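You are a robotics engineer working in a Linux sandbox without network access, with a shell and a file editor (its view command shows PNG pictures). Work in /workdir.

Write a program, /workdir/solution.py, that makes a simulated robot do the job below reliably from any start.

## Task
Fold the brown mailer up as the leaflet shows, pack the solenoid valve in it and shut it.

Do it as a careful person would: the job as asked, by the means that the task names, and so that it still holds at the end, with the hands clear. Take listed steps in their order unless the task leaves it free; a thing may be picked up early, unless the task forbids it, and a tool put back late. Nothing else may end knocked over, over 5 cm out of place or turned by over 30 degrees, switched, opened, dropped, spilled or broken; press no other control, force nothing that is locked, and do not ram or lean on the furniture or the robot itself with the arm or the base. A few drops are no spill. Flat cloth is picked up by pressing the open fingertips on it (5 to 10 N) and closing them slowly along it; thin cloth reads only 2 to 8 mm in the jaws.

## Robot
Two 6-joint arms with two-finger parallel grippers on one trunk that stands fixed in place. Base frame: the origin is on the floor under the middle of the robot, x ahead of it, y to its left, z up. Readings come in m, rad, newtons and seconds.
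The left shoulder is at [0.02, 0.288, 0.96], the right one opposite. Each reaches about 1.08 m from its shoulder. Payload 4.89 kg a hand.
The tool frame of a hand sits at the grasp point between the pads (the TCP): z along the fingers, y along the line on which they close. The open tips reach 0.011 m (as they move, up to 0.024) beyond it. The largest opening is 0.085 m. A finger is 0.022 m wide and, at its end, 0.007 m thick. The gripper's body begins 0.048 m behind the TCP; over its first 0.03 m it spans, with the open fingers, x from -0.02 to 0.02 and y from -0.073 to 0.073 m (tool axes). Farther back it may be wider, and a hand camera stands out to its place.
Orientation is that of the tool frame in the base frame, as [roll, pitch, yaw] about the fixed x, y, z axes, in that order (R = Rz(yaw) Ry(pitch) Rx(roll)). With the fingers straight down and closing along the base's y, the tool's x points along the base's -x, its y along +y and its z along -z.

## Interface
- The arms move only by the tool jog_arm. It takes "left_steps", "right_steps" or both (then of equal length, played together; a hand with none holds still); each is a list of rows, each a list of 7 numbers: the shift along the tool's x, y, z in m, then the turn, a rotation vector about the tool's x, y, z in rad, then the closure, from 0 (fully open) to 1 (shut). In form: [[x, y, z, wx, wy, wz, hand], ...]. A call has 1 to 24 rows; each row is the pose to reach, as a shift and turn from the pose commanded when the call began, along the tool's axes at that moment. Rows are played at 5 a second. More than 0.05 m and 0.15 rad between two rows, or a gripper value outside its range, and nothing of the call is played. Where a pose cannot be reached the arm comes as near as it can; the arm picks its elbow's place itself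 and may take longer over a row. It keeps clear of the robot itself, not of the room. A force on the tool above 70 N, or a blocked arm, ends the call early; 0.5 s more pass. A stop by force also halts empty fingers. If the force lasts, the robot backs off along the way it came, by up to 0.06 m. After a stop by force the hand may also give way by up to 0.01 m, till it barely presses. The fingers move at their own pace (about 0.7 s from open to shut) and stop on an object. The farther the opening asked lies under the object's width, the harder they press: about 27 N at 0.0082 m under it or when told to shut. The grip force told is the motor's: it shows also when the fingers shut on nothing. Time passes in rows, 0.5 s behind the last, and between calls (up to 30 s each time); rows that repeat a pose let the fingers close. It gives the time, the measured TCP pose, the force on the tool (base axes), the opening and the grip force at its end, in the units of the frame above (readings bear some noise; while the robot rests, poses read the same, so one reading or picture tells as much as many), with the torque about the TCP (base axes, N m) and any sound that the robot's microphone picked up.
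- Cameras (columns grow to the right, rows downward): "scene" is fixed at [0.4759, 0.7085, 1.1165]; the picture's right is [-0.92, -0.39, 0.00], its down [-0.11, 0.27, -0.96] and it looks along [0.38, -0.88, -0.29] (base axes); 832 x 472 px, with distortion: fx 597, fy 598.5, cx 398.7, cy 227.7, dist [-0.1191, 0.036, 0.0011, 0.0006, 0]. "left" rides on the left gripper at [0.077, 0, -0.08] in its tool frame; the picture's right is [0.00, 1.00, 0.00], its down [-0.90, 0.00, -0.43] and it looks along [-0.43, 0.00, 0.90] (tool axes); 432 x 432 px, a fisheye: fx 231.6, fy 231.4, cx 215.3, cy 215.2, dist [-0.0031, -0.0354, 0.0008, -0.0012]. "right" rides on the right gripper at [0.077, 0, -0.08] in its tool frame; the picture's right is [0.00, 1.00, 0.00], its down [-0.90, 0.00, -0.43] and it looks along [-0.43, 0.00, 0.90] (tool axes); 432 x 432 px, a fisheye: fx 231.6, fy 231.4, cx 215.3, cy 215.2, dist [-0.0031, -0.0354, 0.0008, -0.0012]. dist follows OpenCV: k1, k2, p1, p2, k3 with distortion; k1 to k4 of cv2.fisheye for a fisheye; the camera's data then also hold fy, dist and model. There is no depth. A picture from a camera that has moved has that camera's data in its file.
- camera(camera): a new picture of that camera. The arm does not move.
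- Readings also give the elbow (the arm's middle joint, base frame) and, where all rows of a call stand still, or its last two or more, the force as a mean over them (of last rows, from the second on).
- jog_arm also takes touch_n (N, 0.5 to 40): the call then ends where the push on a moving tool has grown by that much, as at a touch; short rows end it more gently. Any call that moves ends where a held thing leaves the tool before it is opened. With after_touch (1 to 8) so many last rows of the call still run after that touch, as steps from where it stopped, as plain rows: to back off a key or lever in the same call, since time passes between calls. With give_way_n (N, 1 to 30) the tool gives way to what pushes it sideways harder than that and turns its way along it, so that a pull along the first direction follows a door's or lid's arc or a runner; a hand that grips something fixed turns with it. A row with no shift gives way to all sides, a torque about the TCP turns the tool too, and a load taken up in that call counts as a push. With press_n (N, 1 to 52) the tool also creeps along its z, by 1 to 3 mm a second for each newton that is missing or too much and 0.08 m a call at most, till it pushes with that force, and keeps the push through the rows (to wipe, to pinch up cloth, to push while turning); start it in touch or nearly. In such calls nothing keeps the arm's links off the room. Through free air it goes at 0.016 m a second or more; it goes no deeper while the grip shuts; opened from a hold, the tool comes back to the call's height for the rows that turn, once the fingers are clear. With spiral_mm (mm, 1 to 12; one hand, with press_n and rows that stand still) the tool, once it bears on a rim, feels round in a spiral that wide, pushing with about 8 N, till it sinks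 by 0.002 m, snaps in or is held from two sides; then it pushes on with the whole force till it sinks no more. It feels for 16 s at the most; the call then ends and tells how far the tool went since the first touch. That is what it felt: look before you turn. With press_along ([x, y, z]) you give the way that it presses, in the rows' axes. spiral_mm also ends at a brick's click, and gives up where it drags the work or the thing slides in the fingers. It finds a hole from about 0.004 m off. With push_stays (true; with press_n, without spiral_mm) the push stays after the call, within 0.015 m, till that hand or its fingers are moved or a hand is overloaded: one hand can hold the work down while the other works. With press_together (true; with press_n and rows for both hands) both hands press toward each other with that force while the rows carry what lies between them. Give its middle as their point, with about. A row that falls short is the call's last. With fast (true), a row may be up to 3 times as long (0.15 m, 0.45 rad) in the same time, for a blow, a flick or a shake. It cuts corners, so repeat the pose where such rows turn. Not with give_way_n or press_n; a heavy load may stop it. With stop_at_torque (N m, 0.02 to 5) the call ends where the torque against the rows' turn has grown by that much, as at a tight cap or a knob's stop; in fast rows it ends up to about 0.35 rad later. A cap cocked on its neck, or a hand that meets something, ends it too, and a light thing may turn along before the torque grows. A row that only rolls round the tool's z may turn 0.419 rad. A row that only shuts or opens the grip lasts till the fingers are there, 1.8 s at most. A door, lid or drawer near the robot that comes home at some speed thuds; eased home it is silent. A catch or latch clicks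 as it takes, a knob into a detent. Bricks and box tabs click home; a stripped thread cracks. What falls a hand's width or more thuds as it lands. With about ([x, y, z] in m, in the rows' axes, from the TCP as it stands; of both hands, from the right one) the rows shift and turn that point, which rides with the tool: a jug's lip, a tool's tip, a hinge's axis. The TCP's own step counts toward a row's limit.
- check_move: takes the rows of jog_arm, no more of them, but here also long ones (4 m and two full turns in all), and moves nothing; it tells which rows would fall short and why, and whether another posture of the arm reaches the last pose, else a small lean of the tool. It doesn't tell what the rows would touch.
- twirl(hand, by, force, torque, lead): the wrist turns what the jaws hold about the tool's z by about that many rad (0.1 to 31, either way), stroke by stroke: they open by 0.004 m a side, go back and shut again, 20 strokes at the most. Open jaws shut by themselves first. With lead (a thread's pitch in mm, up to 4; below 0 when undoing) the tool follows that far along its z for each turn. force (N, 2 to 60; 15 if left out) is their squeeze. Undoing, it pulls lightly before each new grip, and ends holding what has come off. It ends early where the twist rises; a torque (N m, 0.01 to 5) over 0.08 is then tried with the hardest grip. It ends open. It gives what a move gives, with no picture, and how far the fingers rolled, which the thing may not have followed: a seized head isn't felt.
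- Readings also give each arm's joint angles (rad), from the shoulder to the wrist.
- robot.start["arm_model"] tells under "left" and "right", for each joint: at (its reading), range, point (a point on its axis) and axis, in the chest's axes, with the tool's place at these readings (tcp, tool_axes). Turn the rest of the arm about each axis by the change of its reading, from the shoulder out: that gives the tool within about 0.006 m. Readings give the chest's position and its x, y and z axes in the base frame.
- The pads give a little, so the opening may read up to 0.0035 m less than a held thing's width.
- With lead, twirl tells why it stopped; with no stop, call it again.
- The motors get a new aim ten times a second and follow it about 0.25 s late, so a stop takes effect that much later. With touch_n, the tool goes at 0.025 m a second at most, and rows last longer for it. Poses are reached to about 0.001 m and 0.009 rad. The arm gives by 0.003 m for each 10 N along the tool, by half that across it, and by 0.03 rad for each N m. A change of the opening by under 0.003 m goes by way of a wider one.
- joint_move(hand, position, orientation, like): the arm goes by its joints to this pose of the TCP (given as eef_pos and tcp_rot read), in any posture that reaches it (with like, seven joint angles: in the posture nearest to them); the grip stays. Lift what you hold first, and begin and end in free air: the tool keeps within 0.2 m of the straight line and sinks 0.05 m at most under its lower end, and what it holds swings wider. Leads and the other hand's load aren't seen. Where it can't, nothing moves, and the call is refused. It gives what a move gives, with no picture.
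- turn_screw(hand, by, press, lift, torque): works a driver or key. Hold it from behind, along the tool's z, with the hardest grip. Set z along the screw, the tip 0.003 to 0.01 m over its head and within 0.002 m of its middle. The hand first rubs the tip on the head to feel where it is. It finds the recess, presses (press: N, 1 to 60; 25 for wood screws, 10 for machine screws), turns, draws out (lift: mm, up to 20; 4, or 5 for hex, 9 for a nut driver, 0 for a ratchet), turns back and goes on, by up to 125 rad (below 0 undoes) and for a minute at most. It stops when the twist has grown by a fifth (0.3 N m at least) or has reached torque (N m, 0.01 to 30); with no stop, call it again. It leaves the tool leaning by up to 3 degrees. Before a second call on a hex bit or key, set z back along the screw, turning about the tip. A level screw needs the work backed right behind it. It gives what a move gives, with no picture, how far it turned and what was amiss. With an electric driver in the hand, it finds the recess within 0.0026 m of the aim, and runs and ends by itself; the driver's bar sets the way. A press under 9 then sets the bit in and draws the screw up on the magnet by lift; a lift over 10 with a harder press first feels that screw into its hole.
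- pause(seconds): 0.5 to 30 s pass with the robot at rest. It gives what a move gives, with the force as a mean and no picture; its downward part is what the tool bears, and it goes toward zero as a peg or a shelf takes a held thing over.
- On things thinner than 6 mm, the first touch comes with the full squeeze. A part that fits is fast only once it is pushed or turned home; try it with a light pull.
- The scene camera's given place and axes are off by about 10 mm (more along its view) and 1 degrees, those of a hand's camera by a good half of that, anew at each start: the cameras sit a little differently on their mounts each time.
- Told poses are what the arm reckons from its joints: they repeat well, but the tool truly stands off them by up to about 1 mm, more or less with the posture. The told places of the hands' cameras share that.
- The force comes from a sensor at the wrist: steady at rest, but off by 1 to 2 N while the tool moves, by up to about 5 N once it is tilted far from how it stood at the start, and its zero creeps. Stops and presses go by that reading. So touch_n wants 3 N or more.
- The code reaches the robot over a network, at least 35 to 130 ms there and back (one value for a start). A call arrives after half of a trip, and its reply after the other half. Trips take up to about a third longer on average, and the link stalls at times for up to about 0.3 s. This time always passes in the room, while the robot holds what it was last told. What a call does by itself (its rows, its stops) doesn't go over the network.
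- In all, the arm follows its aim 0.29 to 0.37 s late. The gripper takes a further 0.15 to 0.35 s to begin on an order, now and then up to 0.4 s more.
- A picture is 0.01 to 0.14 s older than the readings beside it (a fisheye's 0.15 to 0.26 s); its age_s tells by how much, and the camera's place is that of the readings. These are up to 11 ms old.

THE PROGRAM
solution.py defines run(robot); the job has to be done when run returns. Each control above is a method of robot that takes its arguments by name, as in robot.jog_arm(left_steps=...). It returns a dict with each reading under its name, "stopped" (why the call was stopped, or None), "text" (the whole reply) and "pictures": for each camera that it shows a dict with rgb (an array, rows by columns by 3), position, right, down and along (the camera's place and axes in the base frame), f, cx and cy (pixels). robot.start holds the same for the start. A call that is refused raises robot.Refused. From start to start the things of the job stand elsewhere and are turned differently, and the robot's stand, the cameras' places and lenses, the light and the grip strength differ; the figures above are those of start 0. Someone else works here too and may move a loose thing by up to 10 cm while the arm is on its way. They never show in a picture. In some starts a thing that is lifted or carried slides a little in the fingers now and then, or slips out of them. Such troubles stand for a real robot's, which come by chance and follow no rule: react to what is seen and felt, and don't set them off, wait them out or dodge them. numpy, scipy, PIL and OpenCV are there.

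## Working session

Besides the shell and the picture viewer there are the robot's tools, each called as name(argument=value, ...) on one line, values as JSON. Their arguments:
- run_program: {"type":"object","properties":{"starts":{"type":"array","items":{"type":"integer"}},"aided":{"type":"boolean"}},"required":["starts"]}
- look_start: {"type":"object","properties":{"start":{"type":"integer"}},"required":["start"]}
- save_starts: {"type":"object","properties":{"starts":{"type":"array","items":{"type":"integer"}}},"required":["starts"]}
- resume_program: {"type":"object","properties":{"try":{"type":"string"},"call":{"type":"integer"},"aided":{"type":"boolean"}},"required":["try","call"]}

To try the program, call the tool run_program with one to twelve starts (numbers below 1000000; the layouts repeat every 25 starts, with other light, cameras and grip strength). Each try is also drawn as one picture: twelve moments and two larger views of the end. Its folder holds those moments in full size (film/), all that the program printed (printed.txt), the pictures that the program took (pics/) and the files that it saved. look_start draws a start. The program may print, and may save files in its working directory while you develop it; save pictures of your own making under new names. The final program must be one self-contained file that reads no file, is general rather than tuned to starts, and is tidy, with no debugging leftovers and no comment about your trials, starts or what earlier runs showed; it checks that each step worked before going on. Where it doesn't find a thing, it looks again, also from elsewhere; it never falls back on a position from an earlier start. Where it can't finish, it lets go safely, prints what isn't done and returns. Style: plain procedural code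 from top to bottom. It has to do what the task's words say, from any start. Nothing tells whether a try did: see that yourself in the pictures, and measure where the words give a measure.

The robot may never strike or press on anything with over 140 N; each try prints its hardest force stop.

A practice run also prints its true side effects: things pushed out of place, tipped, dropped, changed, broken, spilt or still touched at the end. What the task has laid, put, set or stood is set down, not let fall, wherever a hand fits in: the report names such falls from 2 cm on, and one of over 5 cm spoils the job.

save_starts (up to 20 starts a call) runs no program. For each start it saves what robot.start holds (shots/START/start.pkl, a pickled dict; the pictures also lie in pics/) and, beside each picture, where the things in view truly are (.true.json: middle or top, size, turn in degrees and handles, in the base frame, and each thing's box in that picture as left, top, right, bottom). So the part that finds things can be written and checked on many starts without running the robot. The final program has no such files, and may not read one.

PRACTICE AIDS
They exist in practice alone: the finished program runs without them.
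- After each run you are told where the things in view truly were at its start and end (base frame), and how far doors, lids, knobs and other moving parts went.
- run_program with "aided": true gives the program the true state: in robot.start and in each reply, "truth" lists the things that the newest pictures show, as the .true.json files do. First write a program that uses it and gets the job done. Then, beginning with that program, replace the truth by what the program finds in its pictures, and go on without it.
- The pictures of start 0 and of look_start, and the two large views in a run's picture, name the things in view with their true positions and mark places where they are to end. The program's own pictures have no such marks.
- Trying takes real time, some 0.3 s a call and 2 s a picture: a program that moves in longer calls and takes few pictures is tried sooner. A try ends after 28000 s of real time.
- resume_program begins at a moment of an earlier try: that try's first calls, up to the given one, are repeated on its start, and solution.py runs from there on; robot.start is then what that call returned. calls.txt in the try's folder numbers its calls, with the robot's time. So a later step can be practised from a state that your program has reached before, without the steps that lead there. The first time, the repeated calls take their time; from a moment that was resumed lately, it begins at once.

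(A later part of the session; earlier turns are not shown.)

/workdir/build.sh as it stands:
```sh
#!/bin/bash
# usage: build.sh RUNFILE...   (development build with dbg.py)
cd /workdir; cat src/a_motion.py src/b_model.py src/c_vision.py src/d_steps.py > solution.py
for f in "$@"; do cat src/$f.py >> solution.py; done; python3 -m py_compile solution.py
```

```bash
cd /workdir && cat src/d_steps.py
```

```text
# ---------------------------------------------------------------- sliding the blank

FOLLOW_SHIFT, FOLLOW_TURN, FOLLOW_ONE = 0.68, 0.43, 0.85
SLIDING_PRESS = 12
MIDDLE = [0, 45, 0]


def sliders(middle, angle):
    """Both hands' poses over the blank, 160 mm apart."""
    F = lying(middle[0], middle[1], -90)
    return {hand: touch(F, rot(UP, angle) @ [SIGN[hand] * 80, 0, 4], UP, sided(hand, -50, 20)) for hand in HANDS}


def next_stroke(M, goal):
    """The shift and turn of the blank's middle for one stroke; long turns are made farther from the edge."""
    turn = wrap(yaw_of(goal) - yaw_of(M))
    shift = to_base(goal, MIDDLE) + [0.035 * (abs(turn) > 50), 0, 0] - to_base(M, MIDDLE)
    return shift * min(1, 0.12 / max(np.linalg.norm(shift), 1e-6)), np.clip(turn, -36, 36)


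def stroke(M, shift, turn):
    """Two fingertips press on the blank and drag it; it follows only a part of their way."""
    drag, swing = shift / FOLLOW_SHIFT, turn / FOLLOW_TURN
    start = to_base(M, MIDDLE) - (drag - shift) / 2
    start[0] = max(start[0], S.edge + 0.015 + 0.08 * abs(np.sin(np.radians(swing / 2))) - min(drag[0], 0))
    path = [sliders(start + t * drag, (t - 0.5) * swing) for t in np.linspace(0, 1, 9)]
    down = (path[0]['left'][0][:3, :3].T @ -UP).tolist()
    move(**{hand: [raised(path[0][hand], mm) for mm in (70, 12, 0)] for hand in HANDS})
    move(**path[0], rest=3, press_n=SLIDING_PRESS, press_along=down)
    sunk = {hand: (S.aim[hand][0] - path[0][hand][0])[2, 3] * 1000 for hand in HANDS}
    move(**{hand: [raised(row[hand], sunk[hand]) for row in path[1:]] for hand in HANDS}, press_n=SLIDING_PRESS, press_along=down)
    show('dragged', M)
    move(**{hand: raised(S.aim[hand], 50) for hand in HANDS}, rest=2)
    for hand in HANDS:
        resync(hand)


def drag(M, shift):
    """One fingertip presses on the base and drags the mailer, however far it is folded."""
    at = lambda z: touch(M, [0, 5, z], UP, lean(-90, 14))
    down = (at(0)[0][:3, :3].T @ -UP).tolist()
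    move(right=[at(130), at(60), at(5)])
    move(right=at(5), rest=4, press_n=SLIDING_PRESS, press_along=down)
    show('pressed', M)
    move(right=(frame(p=shift / FOLLOW_ONE) @ S.aim['right'][0], 1), step=10, press_n=SLIDING_PRESS, press_along=down)
    show('dragged', M)
    let_go('right', 130)


# ---------------------------------------------------------------- walls and ears

def lookout(M, hand):
    return tool(M, [SIGN[hand] * 175, -30, 165], sided(hand, -30, 25, 60))


def low_lookout(M, hand):
    """From here a lid that is ajar shows over the side walls."""
    return tool(M, [SIGN[hand] * 175, -55, 85], sided(hand, -10, 32), OPENING)


def hold_base(M, hand, y):
    """The way of a hand that comes to hold the base down."""
    return [touch(M, [SIGN[hand] * x, v, z], UP, sided(hand, -20, 29, 70)) for x, v, z in ((60, -10, 110), (33, y, 60), (33, y, 6))]


def lid_lifter(M, angle):
    """The left fingertips behind the back wall and lid; they work their way in as these rise."""
    a = np.radians(angle)
    keys = [0, 40, 75, 90, 100, 110, 120, 140]
    x, out, behind, side, tilt = (np.interp(angle, keys, values) for values in (
        [-66, -55, -55, -55, -55, -60, -66, -66], [174, 174, 170, 165, 125, 80, 46, 44], [26, 24, 16, 10, 10, 11, 12, 11],
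        [172, 175, 172, 150, 150, 150, 155, 165], [60, 60, 60, 58, 55, 48, 42, 35]))
    y, z = 54 + out * np.cos(a) + behind * np.sin(a), 1.5 + out * np.sin(a) - behind * np.cos(a)
    return tool(M, [x, y, max(z, 13)], lean(side, tilt, 180))


def fold_back_wall(M):
    """Pressing the overhanging front down tips the lid up, so that a finger gets under the tuck flap."""
    from_front = lambda y, z: touch(M, [0, y, z], UP, lean(-90, 60))
    beside = lambda z: tool(M, [-110, 228, z], lean(172, 60, 180))
    move(left=[tool(M, [-160, 100, 110], lean(180, 30, -120)), beside(45), beside(16)], right=[from_front(-80, 80), from_front(-80, 30), from_front(-80, 5)])
    move(right=from_front(-80, -13), step=5)
    show('seesaw', M)
    move(left=lid_lifter(M, 0))
    move(right=[from_front(-80, 25), from_front(10, 25), from_front(10, 5)], step=20)
    show('under', M)
    press('right', 25)
    move(left=[lid_lifter(M, a) for a in (*range(20, 80, 10), *range(80, 146, 5))])
    wait(4)
    show('back', M)
    move(left=[tool(M, [-70, 50, 56], lean(165, 45, 180)), tool(M, [-90, 85, 52], lean(165, 55, 180)), tool(M, [-170, 100, 70], lean(180, 55, 180))], step=20)
    let_go('right')
    move(left=[tool(M, [-200, 40, 110], lean(180, 40, -130)), lookout(M, 'left')], right=[from_front(-30, 60), lookout(M, 'right')])


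def front_lifter(M, angle):
    a = np.radians(angle)
    out, behind = (np.interp(angle, [0, 40, 100, 140], values) for values in ([36, 38, 42, 42], [23, 13, 9, 2]))
    return tool(M, [-40, -54 - out * np.cos(a) - behind * np.sin(a), 1.5 + out * np.sin(a) - behind * np.cos(a)], lean(-90, np.interp(angle, [0, 40], [42, 50])))


def fold_front_wall(M):
    under = raised(front_lifter(M, 0), -22)
    move(left=[tool(M, [-110, -130, 90], lean(-90, 42)), drawn(under, 90), under], right=hold_base(M, 'right', 18))
    press('right', 30)
    move(left=[front_lifter(M, a) for a in (*range(0, 140, 10), 141)])
    wait(4)
    show('front', M)
    move(left=[front_lifter(M, a) for a in range(130, 59, -10)] + [tool(M, [-100, -110, 50], lean(-90, 50))])
    leave_base(M, 'right')


def leave_base(M, holder):
    let_go(holder, 40)
    worker = OTHER[holder]
    move(**{holder: [hold_base(M, holder, 0)[0], lookout(M, holder)], worker: [raised(S.aim[worker], 60), lookout(M, worker)]})


def ear_pusher(M, hand, back, angle, clear=0):
    """The fingertips on the outside of an ear that is folded by `angle`."""
    s, t = SIGN[hand], 1 if back else -1
    wall, a = np.radians([78, angle])
    up, inward, out = np.array([0, t * np.cos(wall), np.sin(wall)]), np.array([0, -t * np.sin(wall), np.cos(wall)]), np.array([s, 0, 0])
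    normal = out * np.sin(a) - inward * np.cos(a)
    point = np.array([s * 90, t * 54, 1.5]) + up * 18 + (out * np.cos(a) + inward * np.sin(a)) * 33 + normal * (1.5 + clear)
    side, tilt = (np.interp(angle, [0, 60, 110, 155], values) for values in (
        ([15, 0, -40, -70], [45, 42, 30, 22]) if back else ([-50, -20, 0, 20], [25, 22, 18, 10])))
    return touch(M, point, normal, sided(hand, side, tilt, 90 + side))


def fold_ears(M, hand):
    """Card springs back by more than a third, so each ear is folded far over and held there."""
    holder = OTHER[hand]
    move(**{holder: hold_base(M, holder, 5), hand: tool(M, [SIGN[hand] * 200, 0, 90], sided(hand, 0, 30, 90))})
    press(holder, 25)
    for back in (True, False):
        start = ear_pusher(M, hand, back, 0, 12)
        move(**{hand: [drawn(start, 70), start] + [ear_pusher(M, hand, back, a) for a in (*range(0, 160, 15), 162)]})
        wait(4)
        show('ear', M)
        move(**{hand: [ear_pusher(M, hand, back, a) for a in range(140, 79, -15)] + [drawn(ear_pusher(M, hand, back, 80), 70)]})
    leave_base(M, holder)


def side_lifter(M, hand, angle, edge):
    """The fingertips under a side flap, where it overhangs the table's edge at y = `edge`."""
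    a = np.radians(angle)
    behind = np.interp(angle, [0, 45, 90], [23, 22, 16])
    x, z = 93.2 + 45 * np.cos(a) + behind * np.sin(a), 1.5 + 45 * np.sin(a) - behind * np.cos(a)
    y = np.interp(angle, [20, 60], [min(-44, edge - 13), -35])
    return tool(M, [SIGN[hand] * x, y, z], sided(hand, np.interp(angle, [0, 90], [-90, -70]), 55))


def raise_side(M, hand):
    holder = OTHER[hand]
    x = SIGN[hand] * 138
    edge = (S.edge - to_base(M, [x, 0, 0])[0]) * 1000
    at = lambda angle: side_lifter(M, hand, angle, edge)
    move(**{holder: hold_base(M, holder, 5), hand: [tool(M, [x, y, z], lean(-90, 55)) for y, z in ((-95, 60), (-78, -28))]})
    press(holder, 25)
    move(**{hand: [raised(at(0), -6)] + [at(a) for a in range(0, 91, 10)]})
    wait(4)
    show('side', M)
    move(**{hand: [at(a) for a in range(80, 39, -10)] + [drawn(at(40), 60)]})
    leave_base(M, holder)


# ---------------------------------------------------------------- rolling the side walls in

ROLL = [(190, 62, 60), (163, 70, 60), (148, 84, 55), (128, 94, 50), (107, 96, 45), (90, 94, 40), (74, 88, 35), (60, 78, 30), (50, 64, 25), (48, 50, 15), (49, 36, 5), (49, 23, 0)]


def roller(M, hand, x, z, tilt, width=48):
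    """Jaws astride a side wall, the inner fingertip at (x, z)."""
    s, a = SIGN[hand], np.radians(tilt)
    tip = [s * (x + np.cos(a) * width / 2), 0, z - np.sin(a) * width / 2]
    return tool(M, tip, rot([1, 0, 0], 8) @ sided(hand, 0, tilt, 90), width)


def on_roof(M, hand, z):
    """The fingertips flat across the top of a side wall."""
    return tool(M, [SIGN[hand] * 89, 0, z], sided(hand, 0, 0))


def hold_ears(M, hand):
    """Pushing both ears of one side down stands the front and back wall upright."""
    at = lambda z, width: tool(M, [SIGN[hand] * 90, 0, z], sided(hand, 0, 0), width)
    move(**{hand: [at(110, 44), at(62, 44)]}, rest=1)
    for z, width in ((53, 44), (48, 38), (44, 30), (40, 20)):
        move(**{hand: at(z, width)}, rest=2)
    press(hand, 20)
    show('ears held', M)


def ease_ears(hand):
    """Lets the walls back by a few degrees, or their corners would get under the side wall's top."""
    goal = tip_height(hand) + 4.2
    move(**{hand: raised(S.aim[hand], 9)}, rest=2)
    for _ in range(4):
        if abs(goal - tip_height(hand)) > 0.5:
            move(**{hand: raised(S.aim[hand], goal - tip_height(hand))}, rest=2)


def squeeze_side(M, hand):
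    """Closes the jaws on a side wall; the inner fingertip stays near the wall's foot, which rubs on the base."""
    at = lambda width: roller(M, hand, 95.5 - max(width, 10), np.interp(width, [26, 34, 42], [11.5, 15, 21]), 0, width)
    for widest in (42, 26, 26):
        move(**{hand: [at(width) for width in (*range(widest, 9, -4), 5)]}, rest=4)
        show('squeezed', M)
        if opening(hand) < 12:
            return
        move(**{hand: at(30)}, rest=3)


def roll_side(M, hand):
    """Rolls a side over its ears, squeezes the inner wall upright and presses its tabs into their slots."""
    holder, clicks, first = OTHER[hand], S.clicks, hand == HANDS[0]
    if first:
        hold_ears(M, holder)
    else:
        move(**{holder: [on_roof(M, holder, 110), on_roof(M, holder, 60)]})
        press(holder, 25)
    move(**{hand: [tool(M, [SIGN[hand] * 220, -30, 100], sided(hand, -10, 55, 80), 48), roller(M, hand, *ROLL[0])]})
    move(**{hand: [roller(M, hand, *key) for key in ROLL[1:7]]}, step=10)
    if first:
        ease_ears(holder)
    show('eased', M)
    move(**{hand: [roller(M, hand, *key) for key in ROLL[7:]]}, step=8)
    show('rolled', M)
    squeeze_side(M, hand)
    move(**{hand: roller(M, hand, 75, 12, 0, 30)}, rest=4)
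    move(**{hand: [roller(M, hand, 75, 90, 0, 30), on_roof(M, hand, 90)]}, rest=4)
    show('released', M)
    move(**{hand: on_roof(M, hand, 62)})
    press(hand, 20)
    wait(1)
    show('roof', M)
    let_go(hand)
    let_go(holder, 40)
    move(**{h: [raised(S.aim[h], 40), lookout(M, h)] for h in HANDS})
    return S.clicks > clicks


# ---------------------------------------------------------------- the valve

def valve_grip(V):
    """The grip across the coil: the frame of the fingertips, and the hand's lean towards its camera and across that.

    The camera is turned towards the robot and away from the box; far out, the hand leans back to reach.
    """
    G = lying(*to_base(V, [0, 11, 0])[:2], yaw_of(V))
    if G[:2, 1] @ [1, 0.6] < 0:
        G = G @ frame(rot(UP, 180))
    shoulder = to_local(G, RIGHT_SHOULDER)
    need = np.degrees(np.arcsin(np.clip((np.linalg.norm(shoulder) - 890) / 260, 0, 0.45)))
    pitch, skew = max(15, -need * unit(shoulder)[1]), need * unit(shoulder)[0]
    return SimpleNamespace(frame=G, pitch=pitch, skew=skew, height=6 + 30 * abs(np.sin(np.radians(skew))), middle=to_local(G, V[:3, 3]))


def valve_hand(grip, G, z, width=0, skew=0):
    """The hand with the valve's underside `z` above the table."""
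    return opened(tool(G, [0, 0, z + grip.height], rot([0, 1, 0], skew) @ lean(-90, grip.pitch), 30), width)


def lift_valve(at):
    """Lowers the open jaws over the coil, shuts them and lifts; `at` gives the hand's pose for a height and an opening."""
    move(right=at(30))
    if move(right=at(0), touch_n=10) or tip_height('right') < 21:
        move(right=opened(S.aim['right'], 0), rest=4, carrying=True)
        S.carrying = 24 < opening('right') < 38
        if S.carrying and move(right=at(15, 0), carrying=True):
            return True
    release_valve()
    return False


def pick_valve(V):
    """Takes the valve off the table after a last look from close by; gives the grip, or None."""
    at = lambda z, width=62: valve_hand(grip, grip.frame, z, width, grip.skew)
    for _ in range(4):
        grip = valve_grip(V)
        move(right=[at(130), at(35)], rest=2)
        V, before = find_valve(look(['right']), 0.5), V
        if V is not None and gap(V, before)[0] < 0.012 and gap(V, before)[1] < 0.2:
            grip = valve_grip(V)
            return grip if lift_valve(at) else None
        move(right=at(130))
        if V is None:
            break
    return None


def release_valve():
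    move(right=opened(S.aim['right'], 56), rest=3)
    S.carrying = False
    resync('right')
    move(right=raised(S.aim['right'], 130 - tip_height('right')))


def carry_valve(grip, F, points):
    """Carries the valve through points of the frame F; False if it slipped out."""
    way = [valve_hand(grip, F @ frame(p=[x / 1000, (y - grip.middle[1]) / 1000, 0]), z) for x, y, z in points]
    if move(right=way, step=25, carrying=True) and opening('right') > 24:
        return True
    release_valve()
    return False


def put_valve(grip, F, floor, height):
    """Sets the valve down at the origin of F, by touch for the last `height` mm, since it may have slid in the fingers."""
    if not carry_valve(grip, F, [(0, 0, floor + height)]):
        return False
    move(right=raised(S.aim['right'], -height - 1.5), touch_n=10, carrying=True)
    show('set down', F)
    release_valve()
    return True


def brace(M):
    """The left hand holds the box down by its left wall."""
    move(left=[touch(M, [-89, -25, z], UP, lean(180, 25, -90)) for z in (120, 90, 59)])
    press('left', 20)


def centre_valve(M, coil):
    """Pushes a valve that has fallen into the box away from the wall, where a wing would land on it."""
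    side = np.sign(coil[0])
    at = lambda x, z: tool(M, [side * x, np.clip(coil[1], -6, 16), z], rot([1, 0, 0], 10) @ lean(0, 0))
    brace(M)
    move(right=[at(73, 130), at(73, 70)], rest=2)
    move(right=at(73, 9), touch_n=5)
    show('touched', M)
    z = tip_height('right')
    move(right=[at(22, z), at(35, z), at(35, 130)], step=10)
    show('touched', M)
    let_go('left', 40)


def reseat_valve(M, coil):
    """Takes up a valve that has fallen into the box and sets it down in the middle."""
    grip = valve_grip(M @ frame(rot(UP, 180 * (coil[1] < 0)), [coil[0] / 1000, (coil[1] - 11 * np.sign(coil[1])) / 1000, 0]))
    at = lambda z, width=50: valve_hand(grip, grip.frame, z + THICK, width)
    move(right=at(100))
    return lift_valve(at) and put_valve(grip, M, THICK, 15)


# ---------------------------------------------------------------- the lid

def wing_pusher(M, hand, angle, clear=0):
    s, a = SIGN[hand], np.radians(angle)
    normal = np.array([s * np.sin(a), np.cos(a), 0])
    point = np.array([s * (82 + 33 * np.cos(a)), 56 - 33 * np.sin(a), 116]) + normal * (1.5 + clear)
    side = np.interp(angle, [0, 60, 110, 155], [20, 0, -40, -65])
    return touch(M, point, normal, sided(hand, side, 45, 90 + side))


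def fold_wing(M, hand):
    """One hand pinches the upright lid while the other folds a wing far over."""
    holder = OTHER[hand]
    pinch = lambda z, width: tool(M, [SIGN[holder] * 35, 56, z], sided(holder, 0, 25), width)
    start = wing_pusher(M, hand, 0, 18)
    move(**{holder: [raised(lookout(M, holder), 70), pinch(240, 72), pinch(148, 72)],
            hand: [tool(M, [SIGN[hand] * 190, 30, 175], sided(hand, 0, 35, 90)), drawn(start, 70), start]})
    move(**{holder: pinch(148, 0)}, rest=5)
    show('pinched', M)
    move(**{hand: [wing_pusher(M, hand, a) for a in (*range(0, 160, 15), 166)]})
    wait(4)
    show('wing', M)
    move(**{hand: [wing_pusher(M, hand, a) for a in range(150, 79, -15)] + [drawn(wing_pusher(M, hand, 80), 70)]})
    move(**{holder: [pinch(148, 60)] * 3 + [pinch(240, 60), raised(lookout(M, holder), 70), lookout(M, holder)], hand: lookout(M, hand)})


def heading(angle):
    """The direction that leans by `angle` from upright towards the front."""
    return rot([1, 0, 0], angle) @ UP


def on_flap(lid, flap, along, off=0):
    return np.array([0, 55, 56]) + 105 * heading(lid) + along * heading(lid + flap) + off * heading(lid + flap - 90)


def astride(tilt):
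    return rot([1, 0, 0], tilt) @ lean(0, 0)


def backstop(M, y):
    return touch(M, [0, y, 43], [0, 1, 0], lean(160, 45, -70))


def crease_flap(M):
    """The right hand pinches the tuck flap, bends it in and then bends the lid forward with it."""
    pinch = lambda lid, flap, width=0, along=10: tool(M, on_flap(lid, flap, along), astride(lid + flap), width)
    move(right=[raised(lookout(M, 'right'), 70), pinch(0, 0, 72, 75), pinch(0, 0, 72)])
    brace(M)
    move(right=pinch(0, 0), rest=5)
    show('flap pinched', M)
    move(right=[pinch(*key) for key in ((-3, 10), (-8, 25), (-10, 45), (-10, 60), (-10, 80), (-10, 101))])
    wait(2)
    show('flap', M)
    move(right=pinch(3, 88), step=20)
    let_go('left', 20)
    move(left=lookout(M, 'left'))
    move(right=[pinch(*key) for key in ((15, 76), (30, 61), (40, 52), (48, 45))], step=20)
    wait(2)
    move(right=[pinch(35, 55), pinch(25, 56)], step=20)
    move(right=[pinch(25, 56, 30)] * 3 + [pinch(25, 56, 30, 75), lookout(M, 'right')])


def shut_lid(M):
    """With the left hand behind the box, the right straddles the lid's corner: one finger bends the flap in, the other lowers the lid."""
    at = lambda point, tilt: tool(M, point + heading(tilt - 90) * 22, astride(tilt), 44)
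    tuck = [at(on_flap(lid, flap, 35, 1.5), tilt) for lid, flap, tilt in (
        (24, 57, 8), (36, 68, 8), (45, 85, 8), (50, 102, 10), (54, 112, 18), (60, 112, 24), (65, 110, 28))]
    home = [at([0, y, z], tilt) for y, z, tilt in ((-49, 66, 21), (-54, 65, 14), (-56, 65, 7), (-58, 64, 0), (-58, 58, 0))]
    move(left=[tool(M, [-140, 90, 90], lean(160, 45, -70)), backstop(M, 80), backstop(M, 62)], right=[raised(lookout(M, 'right'), 50), raised(tuck[0], 50), raised(tuck[0], 15)])
    move(left=backstop(M, 50), step=5)
    move(right=tuck, step=6)
    show('tucked', M)
    move(right=home, step=4)
    press('right', 12)
    wait(5)
    show('shut', M)
    tucked = tip_height('right') < 58
    let_go('right', 40)
    move(left=[backstop(M, 80), raised(backstop(M, 80), 80), lookout(M, 'left')], right=lookout(M, 'right'))
    wait(5)
    return tucked
```

```bash
cd /workdir && cat src/e_run.py; cat rl.sh; cat res.py; cat tmp/droptest.txt
```

```text
# ---------------------------------------------------------------- finding things

def overview(x, y, height, turn=0, apart=140, tilt=0):
    """Pictures from both hands, held over a place on the table."""
    F = lying(min(x, 0.76), np.clip(y, -0.2, 0.2), -90)
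    move(**{hand: tool(F, [SIGN[hand] * apart, 0, height], lean(turn - 90, tilt)) for hand in HANDS}, rest=1)
    return look()


def find_mailer(views):
    """Searches the whole table, from other places too if need be."""
    for x, y in ((0.72, 0), (0.68, -0.12), (0.68, 0.12), (None, None)):
        score, M = search_mailer(views, S.fold)
        M, _, counts = fit(views, M, S.fold, {})
        log('search %.2f' % score, counts)
        if score > 0.7 and sum(counts) > 80:
            return M
        if x is not None:
            views = overview(x, y, 290)
    raise Failed('the mailer is not to be seen')


def take_bearings():
    """Finds the blank and the table's edge; the blank's outline also tells how the cameras sit on the hands."""
    views = [as_view(hand, S.last['pictures'][hand]) for hand in HANDS]
    for _ in range(3):
        M = find_mailer(views)
        x, y, _ = to_base(M, MIDDLE)
        S.views = overview(x, y, 70, 0, 110, 20) + overview(x, y, 170, -75) + overview(x, y, 170, 75) + overview(x, y, 270)
        S.mailer, _, counts = fit(S.views, M, {}, {}, calibrate=True)
        S.edge, views = table_edge(S.views), S.views[-2:]
        compare('bearings', counts, S.edge)
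        if sorted(counts)[2] > 70 and S.edge is not None:
            return
    raise Failed('the blank and the edge of the table could not be measured')


def seek_valve(views):
    """The valve's frame; where the pictures do not show it, the right hand looks along the table."""
    for x, y in ((0.74, -0.36), (0.88, -0.36), (0.74, -0.52), (0.74, -0.18), (None, None)):
        V = find_valve(views)
        if V is not None:
            return V
        if x is not None:
            move(right=tool(lying(x, y, -90), [0, 0, 260], lean(-90, 10), 62), rest=1)
            views = look(['right'])
    raise Failed('the valve is not to be seen')


def survey(expected, station=lookout, hands=HANDS):
    """Measures where the mailer lies and how far the parts in `expected` are folded."""
    for _ in range(3):
        move(**{hand: station(S.mailer, hand) for hand in hands}, rest=1)
        S.views = look(hands)
        guess = {**S.fold, **expected}
        slack = {name: 8 if name in expected else 4 for name in guess}
        M, fold, counts = fit(S.views, S.mailer, guess, slack)
        for name in expected:
            scores = {angle: agreement(S.views, M, {**fold, name: angle}) for angle in range(0, 125, 5)}
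            best = max(scores, key=scores.get)
            log('   scan', name, round(fold[name]), best, scores[best] - agreement(S.views, M, fold))
            if scores[best] > agreement(S.views, M, fold) + 250:
                M, fold, counts = fit(S.views, M, {**fold, name: best}, slack)
        if sum(counts) > 80 and gap(M, S.mailer)[0] < 0.012:
            S.mailer = M
            S.fold.update({name: fold[name] for name in expected})
            compare('survey', counts, expected)
            return
        S.mailer = M if sum(counts) > 80 else find_mailer(S.views)
    raise Failed('the mailer could not be measured')


# ---------------------------------------------------------------- the job

AT_EDGE, CLEAR_OF_EDGE = 0.030, 0.078


def withdraw():
    """Sets down what is carried, opens the fingers a little and lifts both hands clear."""
    for hand in HANDS:
        resync(hand)
    if S.carrying:
        move(right=raised(S.aim['right'], -tip_height('right')), touch_n=8, carrying=True)
        S.carrying = False
    move(**{hand: opened(S.aim[hand], min(opening(hand) + 20, OPENING)) for hand in HANDS}, rest=4)
    move(**{hand: drawn(S.aim[hand], 50) for hand in HANDS}, rest=2)
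    for hand in HANDS:
        resync(hand)
    move(**{hand: raised(S.aim[hand], max(0, 230 - tip_height(hand))) for hand in HANDS})


def attempt(action, *arguments):
    """Whether an action went well; where an arm is stopped on the way, the hands are lifted clear."""
    try:
        return action(*arguments) is not False
    except Failed:
        withdraw()
        return False


def sweep(M, goal):
    """Points that the blank's rim passes on its way to the goal."""
    rim = np.vstack([part.rim for part in MAILER.values()])[::4] - MIDDLE
    start, end = (T @ frame(p=np.divide(MIDDLE, 1000)) for T in (M, goal))
    return np.vstack([to_base(between(start, end, t), rim) for t in np.linspace(0, 1, 20)])


def move_valve_aside():
    """Sets the valve down on a free spot if it lies in the blank's way."""
    swept = sweep(S.mailer, lying(S.edge + AT_EDGE, 0, -90))
    room = lambda point: np.linalg.norm(swept[:, :2] - point[:2], axis=1).min()
    patch = table_grid(span(0, 0.06, 0.015), span(0, 0.06, 0.015), 0)
    free = lambda point: np.any([seen_at(view, patch + [*point, 0]) == TOP for view in S.views], 0).all()
    spots = [np.array([x, y]) for x in S.edge + np.arange(0.10, 0.25, 0.03) for y in np.arange(-0.34, -0.62, -0.02)]
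    spots = [spot for spot in spots if room(spot) > 0.11 and free(spot)]
    views = S.views
    for _ in range(4):
        V = seek_valve(views)
        log('valve room %.3f' % room(V[:2, 3]), len(spots))
        if room(V[:2, 3]) > 0.075 or not spots:
            return
        G = lying(*min(spots, key=lambda spot: np.linalg.norm(spot - [S.edge + 0.14, -0.34])), -90)
        move(left=raised(lookout(lying(S.edge + 0.1, 0.1, -90), 'left'), 80))
        grip = pick_valve(V)
        if grip and put_valve(grip, G, 0, 15):
            return
        views = look(['right'])
    raise Failed('the valve could not be moved out of the way')


def bring_blank_to_edge():
    goal = lying(S.edge + AT_EDGE, 0, -90)
    for _ in range(20):
        views = overview(*to_base(S.mailer, MIDDLE)[:2], 200)
        S.mailer = M = find_mailer(views)
        compare('slide')
        if abs(M[0, 3] - goal[0, 3]) < 0.003 and abs(M[1, 3]) < 0.015 and abs(wrap(yaw_of(M) + 90)) < 1.6:
            return
        shift, turn = next_stroke(M, goal)
        attempt(stroke, M, shift, turn)
        S.mailer = frame(p=shift) @ M
    raise Failed('the blank does not slide to the edge')


def slide_mailer(x, y):
    attempt(drag, S.mailer, np.array([x, y, 0]))
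    S.mailer = frame(p=[x, y, 0]) @ S.mailer
    survey({})


def shift_mailer(from_edge):
    """Keeps the middle of the base at that distance from the table's edge."""
    if max(S.fold.values(), default=0) < 15 and abs(wrap(yaw_of(S.mailer) + 90)) > 5:
        bring_blank_to_edge()
    for _ in range(5):
        x, y = S.edge + from_edge - S.mailer[0, 3], -S.mailer[1, 3]
        if abs(x) < 0.008 and abs(y) < 0.04:
            return
        slide_mailer(x, y * (abs(y) > 0.02))
    raise Failed('the mailer does not slide into place')


def fold_step(action, hands, expected, short, at_edge=False, station=lookout):
    """Repeats an action until it tells of no fault and the folds are seen within `short` degrees of the expected ones."""
    for _ in range(3):
        if at_edge:
            shift_mailer(AT_EDGE)
        sound = attempt(action, S.mailer, *hands)
        survey(expected, station)
        if sound and all(S.fold[name] > angle - short for name, angle in expected.items()):
            return
    raise Failed('it did not stay folded: ' + ', '.join(expected))


def coil_in_box():
    """Where in the box the valve's grey coil is seen, or None."""
    move(right=tool(S.mailer, [0, 15, 130], lean(-90, 22), 62), rest=1)
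    view = look(['right'])[0]
    inside = np.moveaxis(np.mgrid[-90:91, -46:47, 28:29], 0, -1)[:, :, 0]
    coil = inside[abs(sample(view.warm, project(view, to_base(S.mailer, inside))) - 0.07) < 0.1]
    log('coil area', len(coil), coil.mean(0).round() if len(coil) else '')
    return coil.mean(0) if len(coil) > 300 else None


def bring_valve():
    """Carries the valve low over the table and wide of the standing lid, then over the right wall into the box."""
    V = seek_valve(S.views)
    behind = min(to_local(S.mailer, V[:3, 3])[1], 150)
    grip = pick_valve(V)
    if not (grip and carry_valve(grip, S.mailer, [(285, behind, 15), (240, 0, 15)])):
        return False
    survey({}, hands=['left'])
    return carry_valve(grip, S.mailer, [(215, 0, 15), (155, 0, 84), (0, 0, 84)]) and put_valve(grip, S.mailer, THICK, 25)


def make_room():
    """Draws the empty box away from a valve that has fallen beside it."""
    V = find_valve(S.views)
    if (V is None or to_local(S.mailer, V[:3, 3])[0] < 200) and S.mailer[1, 3] < 0.06:
        slide_mailer(0, 0.08)


def pack_valve():
    shift_mailer(CLEAR_OF_EDGE)
    coil = None
    for _ in range(7):
        if coil is None:
            seated = attempt(bring_valve)
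        elif abs(coil[0]) > 15:
            attempt(centre_valve, S.mailer, coil)
        else:
            seated = attempt(reseat_valve, S.mailer, coil)
        survey({})
        coil = coil_in_box()
        if coil is None:
            make_room()
        elif seated and abs(coil[0]) < 25:
            return
    if coil is None or abs(coil[0]) > 25:
        raise Failed('the valve did not get into the box')


def run(robot):
    S.robot, S.last, S.clicks, S.carrying, S.fold = robot, robot.start, 0, False, {}
    S.aim = {hand: (measured(hand), 1 - opening(hand) / OPENING) for hand in HANDS}
    S.mounts = {hand: np.zeros(6) for hand in HANDS}
    to_do = ['folding the mailer up', 'packing the valve', 'shutting the lid']
    try:
        take_bearings()
        move_valve_aside()
        bring_blank_to_edge()
        fold_step(fold_back_wall, [], {'back wall': 75}, 13, at_edge=True)
        fold_step(fold_front_wall, [], {'front wall': 76}, 13, at_edge=True)
        for hand in HANDS:
            fold_step(fold_ears, [hand], {hand + ' front ear': 89, hand + ' back ear': 89}, 18)
        for hand in HANDS:
            fold_step(raise_side, [hand], {hand + ' outer wall': 46}, 10, at_edge=True)
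        for hand in HANDS:
            fold_step(roll_side, [hand], {hand + ' outer wall': 90, hand + ' wall top': 90, hand + ' inner wall': 90, 'front wall': 88, 'back wall': 88}, 25)
        to_do.pop(0)
        pack_valve()
        to_do.pop(0)
        for hand in HANDS:
            fold_step(fold_wing, [hand], {hand + ' wing': 93}, 12)
        fold_step(crease_flap, [], {'lid': 24, 'tuck flap': 54}, 14)
        fold_step(shut_lid, [], {'lid': 91, 'tuck flap': 90}, 8, station=low_lookout)
        print('The mailer is folded, packed and shut.')
    except (Failed, robot.Refused) as trouble:
        print(f'Not done: {", ".join(to_do)} ({trouble}).')
    try:
        withdraw()
    except (Failed, robot.Refused) as trouble:
        print(f'The hands could not be lifted clear ({trouble}).')
#!/bin/bash
# compact log of a run: rl.sh RUN [width]
grep -v "scan " /workdir/runs/$1/log.txt | sed -E "s/box \[([^]]*)\]/\1/; s/, 0\.741//; s/ (LFe|RFe|LBe|RBe|Lo|Ro)=(89|90|91)\b//g; s/; the commanded pose[^']*//; s/array//g" | cut -c1-${2:-220}
#!/usr/bin/env python3
# usage: res.py RUN CALL < steps   builds solution.py that resumes with the state of RUN just after CALL
import sys, pickle, subprocess, textwrap, numpy as np, glob
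run, call = sys.argv[1], int(sys.argv[2])
recs = pickle.load(open(f'/workdir/runs/{run}/records.pkl', 'rb'))
r = next((r for r in recs if r['call'] > call), recs[-1])
body = sys.stdin.read()
src = f'''

def run(robot):
    S.robot, S.clicks, S.carrying, S.fold = robot, 0, False, { {k: round(float(v), 1) for k, v in r['fold'].items()} }
    D.calls = {call}
    wait(0.5)
    S.aim = {{hand: (measured(hand), 1 if opening(hand) < 1 else 1 - opening(hand) / OPENING) for hand in HANDS}}
    S.mounts = {{h: np.array(v) for h, v in { {h: np.round(v, 3).tolist() for h, v in r['mounts'].items()} }.items()}}
    S.mailer, S.edge, S.views = np.array({r['mailer'].tolist()}), {r['edge']}, []
    try:
{textwrap.indent(body, ' ' * 8)}
        print('finished')
    except (Failed, robot.Refused) as trouble:
        print('Not done', trouble)
'''
open('/workdir/src/r.py', 'w').write(src)
subprocess.run(['./build.sh', 'e_run', 'r', 'dbg'], cwd='/workdir')
global carry_valve
real, plan = carry_valve, []
def where(label):
    v = D.truth.get('solenoid valve')
    log('##', label, v and (np.round(to_local(true_frame() if 'brown mailer' in D.truth else S.mailer, v['centre'])).tolist(), 'yaw', v['yaw'], 'tilt', v['tilt']))
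def carry_valve(grip, F, points):
    if len(points) == 3 and plan:
        x = plan.pop()
        real(grip, F, points[:2] + [(x, 0, 84)])
        move(right=opened(S.aim['right'], 42), rest=4)
        where('dropped at %d' % x)
        release_valve()
        where('dropped at %d' % x)
        return False
    return real(grip, F, points)
survey({})
for x in XS:
    plan.append(x)
    pack_valve()
    where('packed')
    if x == XS[-1]:
        break
    v = D.truth['solenoid valve']
    V = lying(v['centre'][0], v['centre'][1], v['yaw'])
    grip = valve_grip(V)
    at = lambda z, width=44: valve_hand(grip, grip.frame, z, width)
    move(right=[at(130), at(50)])
    move(right=at(4), touch_n=10)
    move(right=at(4, 0), rest=4, carrying=True)
    move(right=at(90, 0), carrying=True)
    real(grip, S.mailer, [(0, 0, 90), (250, 0, 90), (290, 0, 30)])
    put_valve(grip, S.mailer @ frame(p=[0.33, 0, 0]), 0, 15)
    survey({})
```

```bash
cd /workdir && ./build.sh e_run dbg && wc -l solution.py
```

```text
1248 solution.py
```

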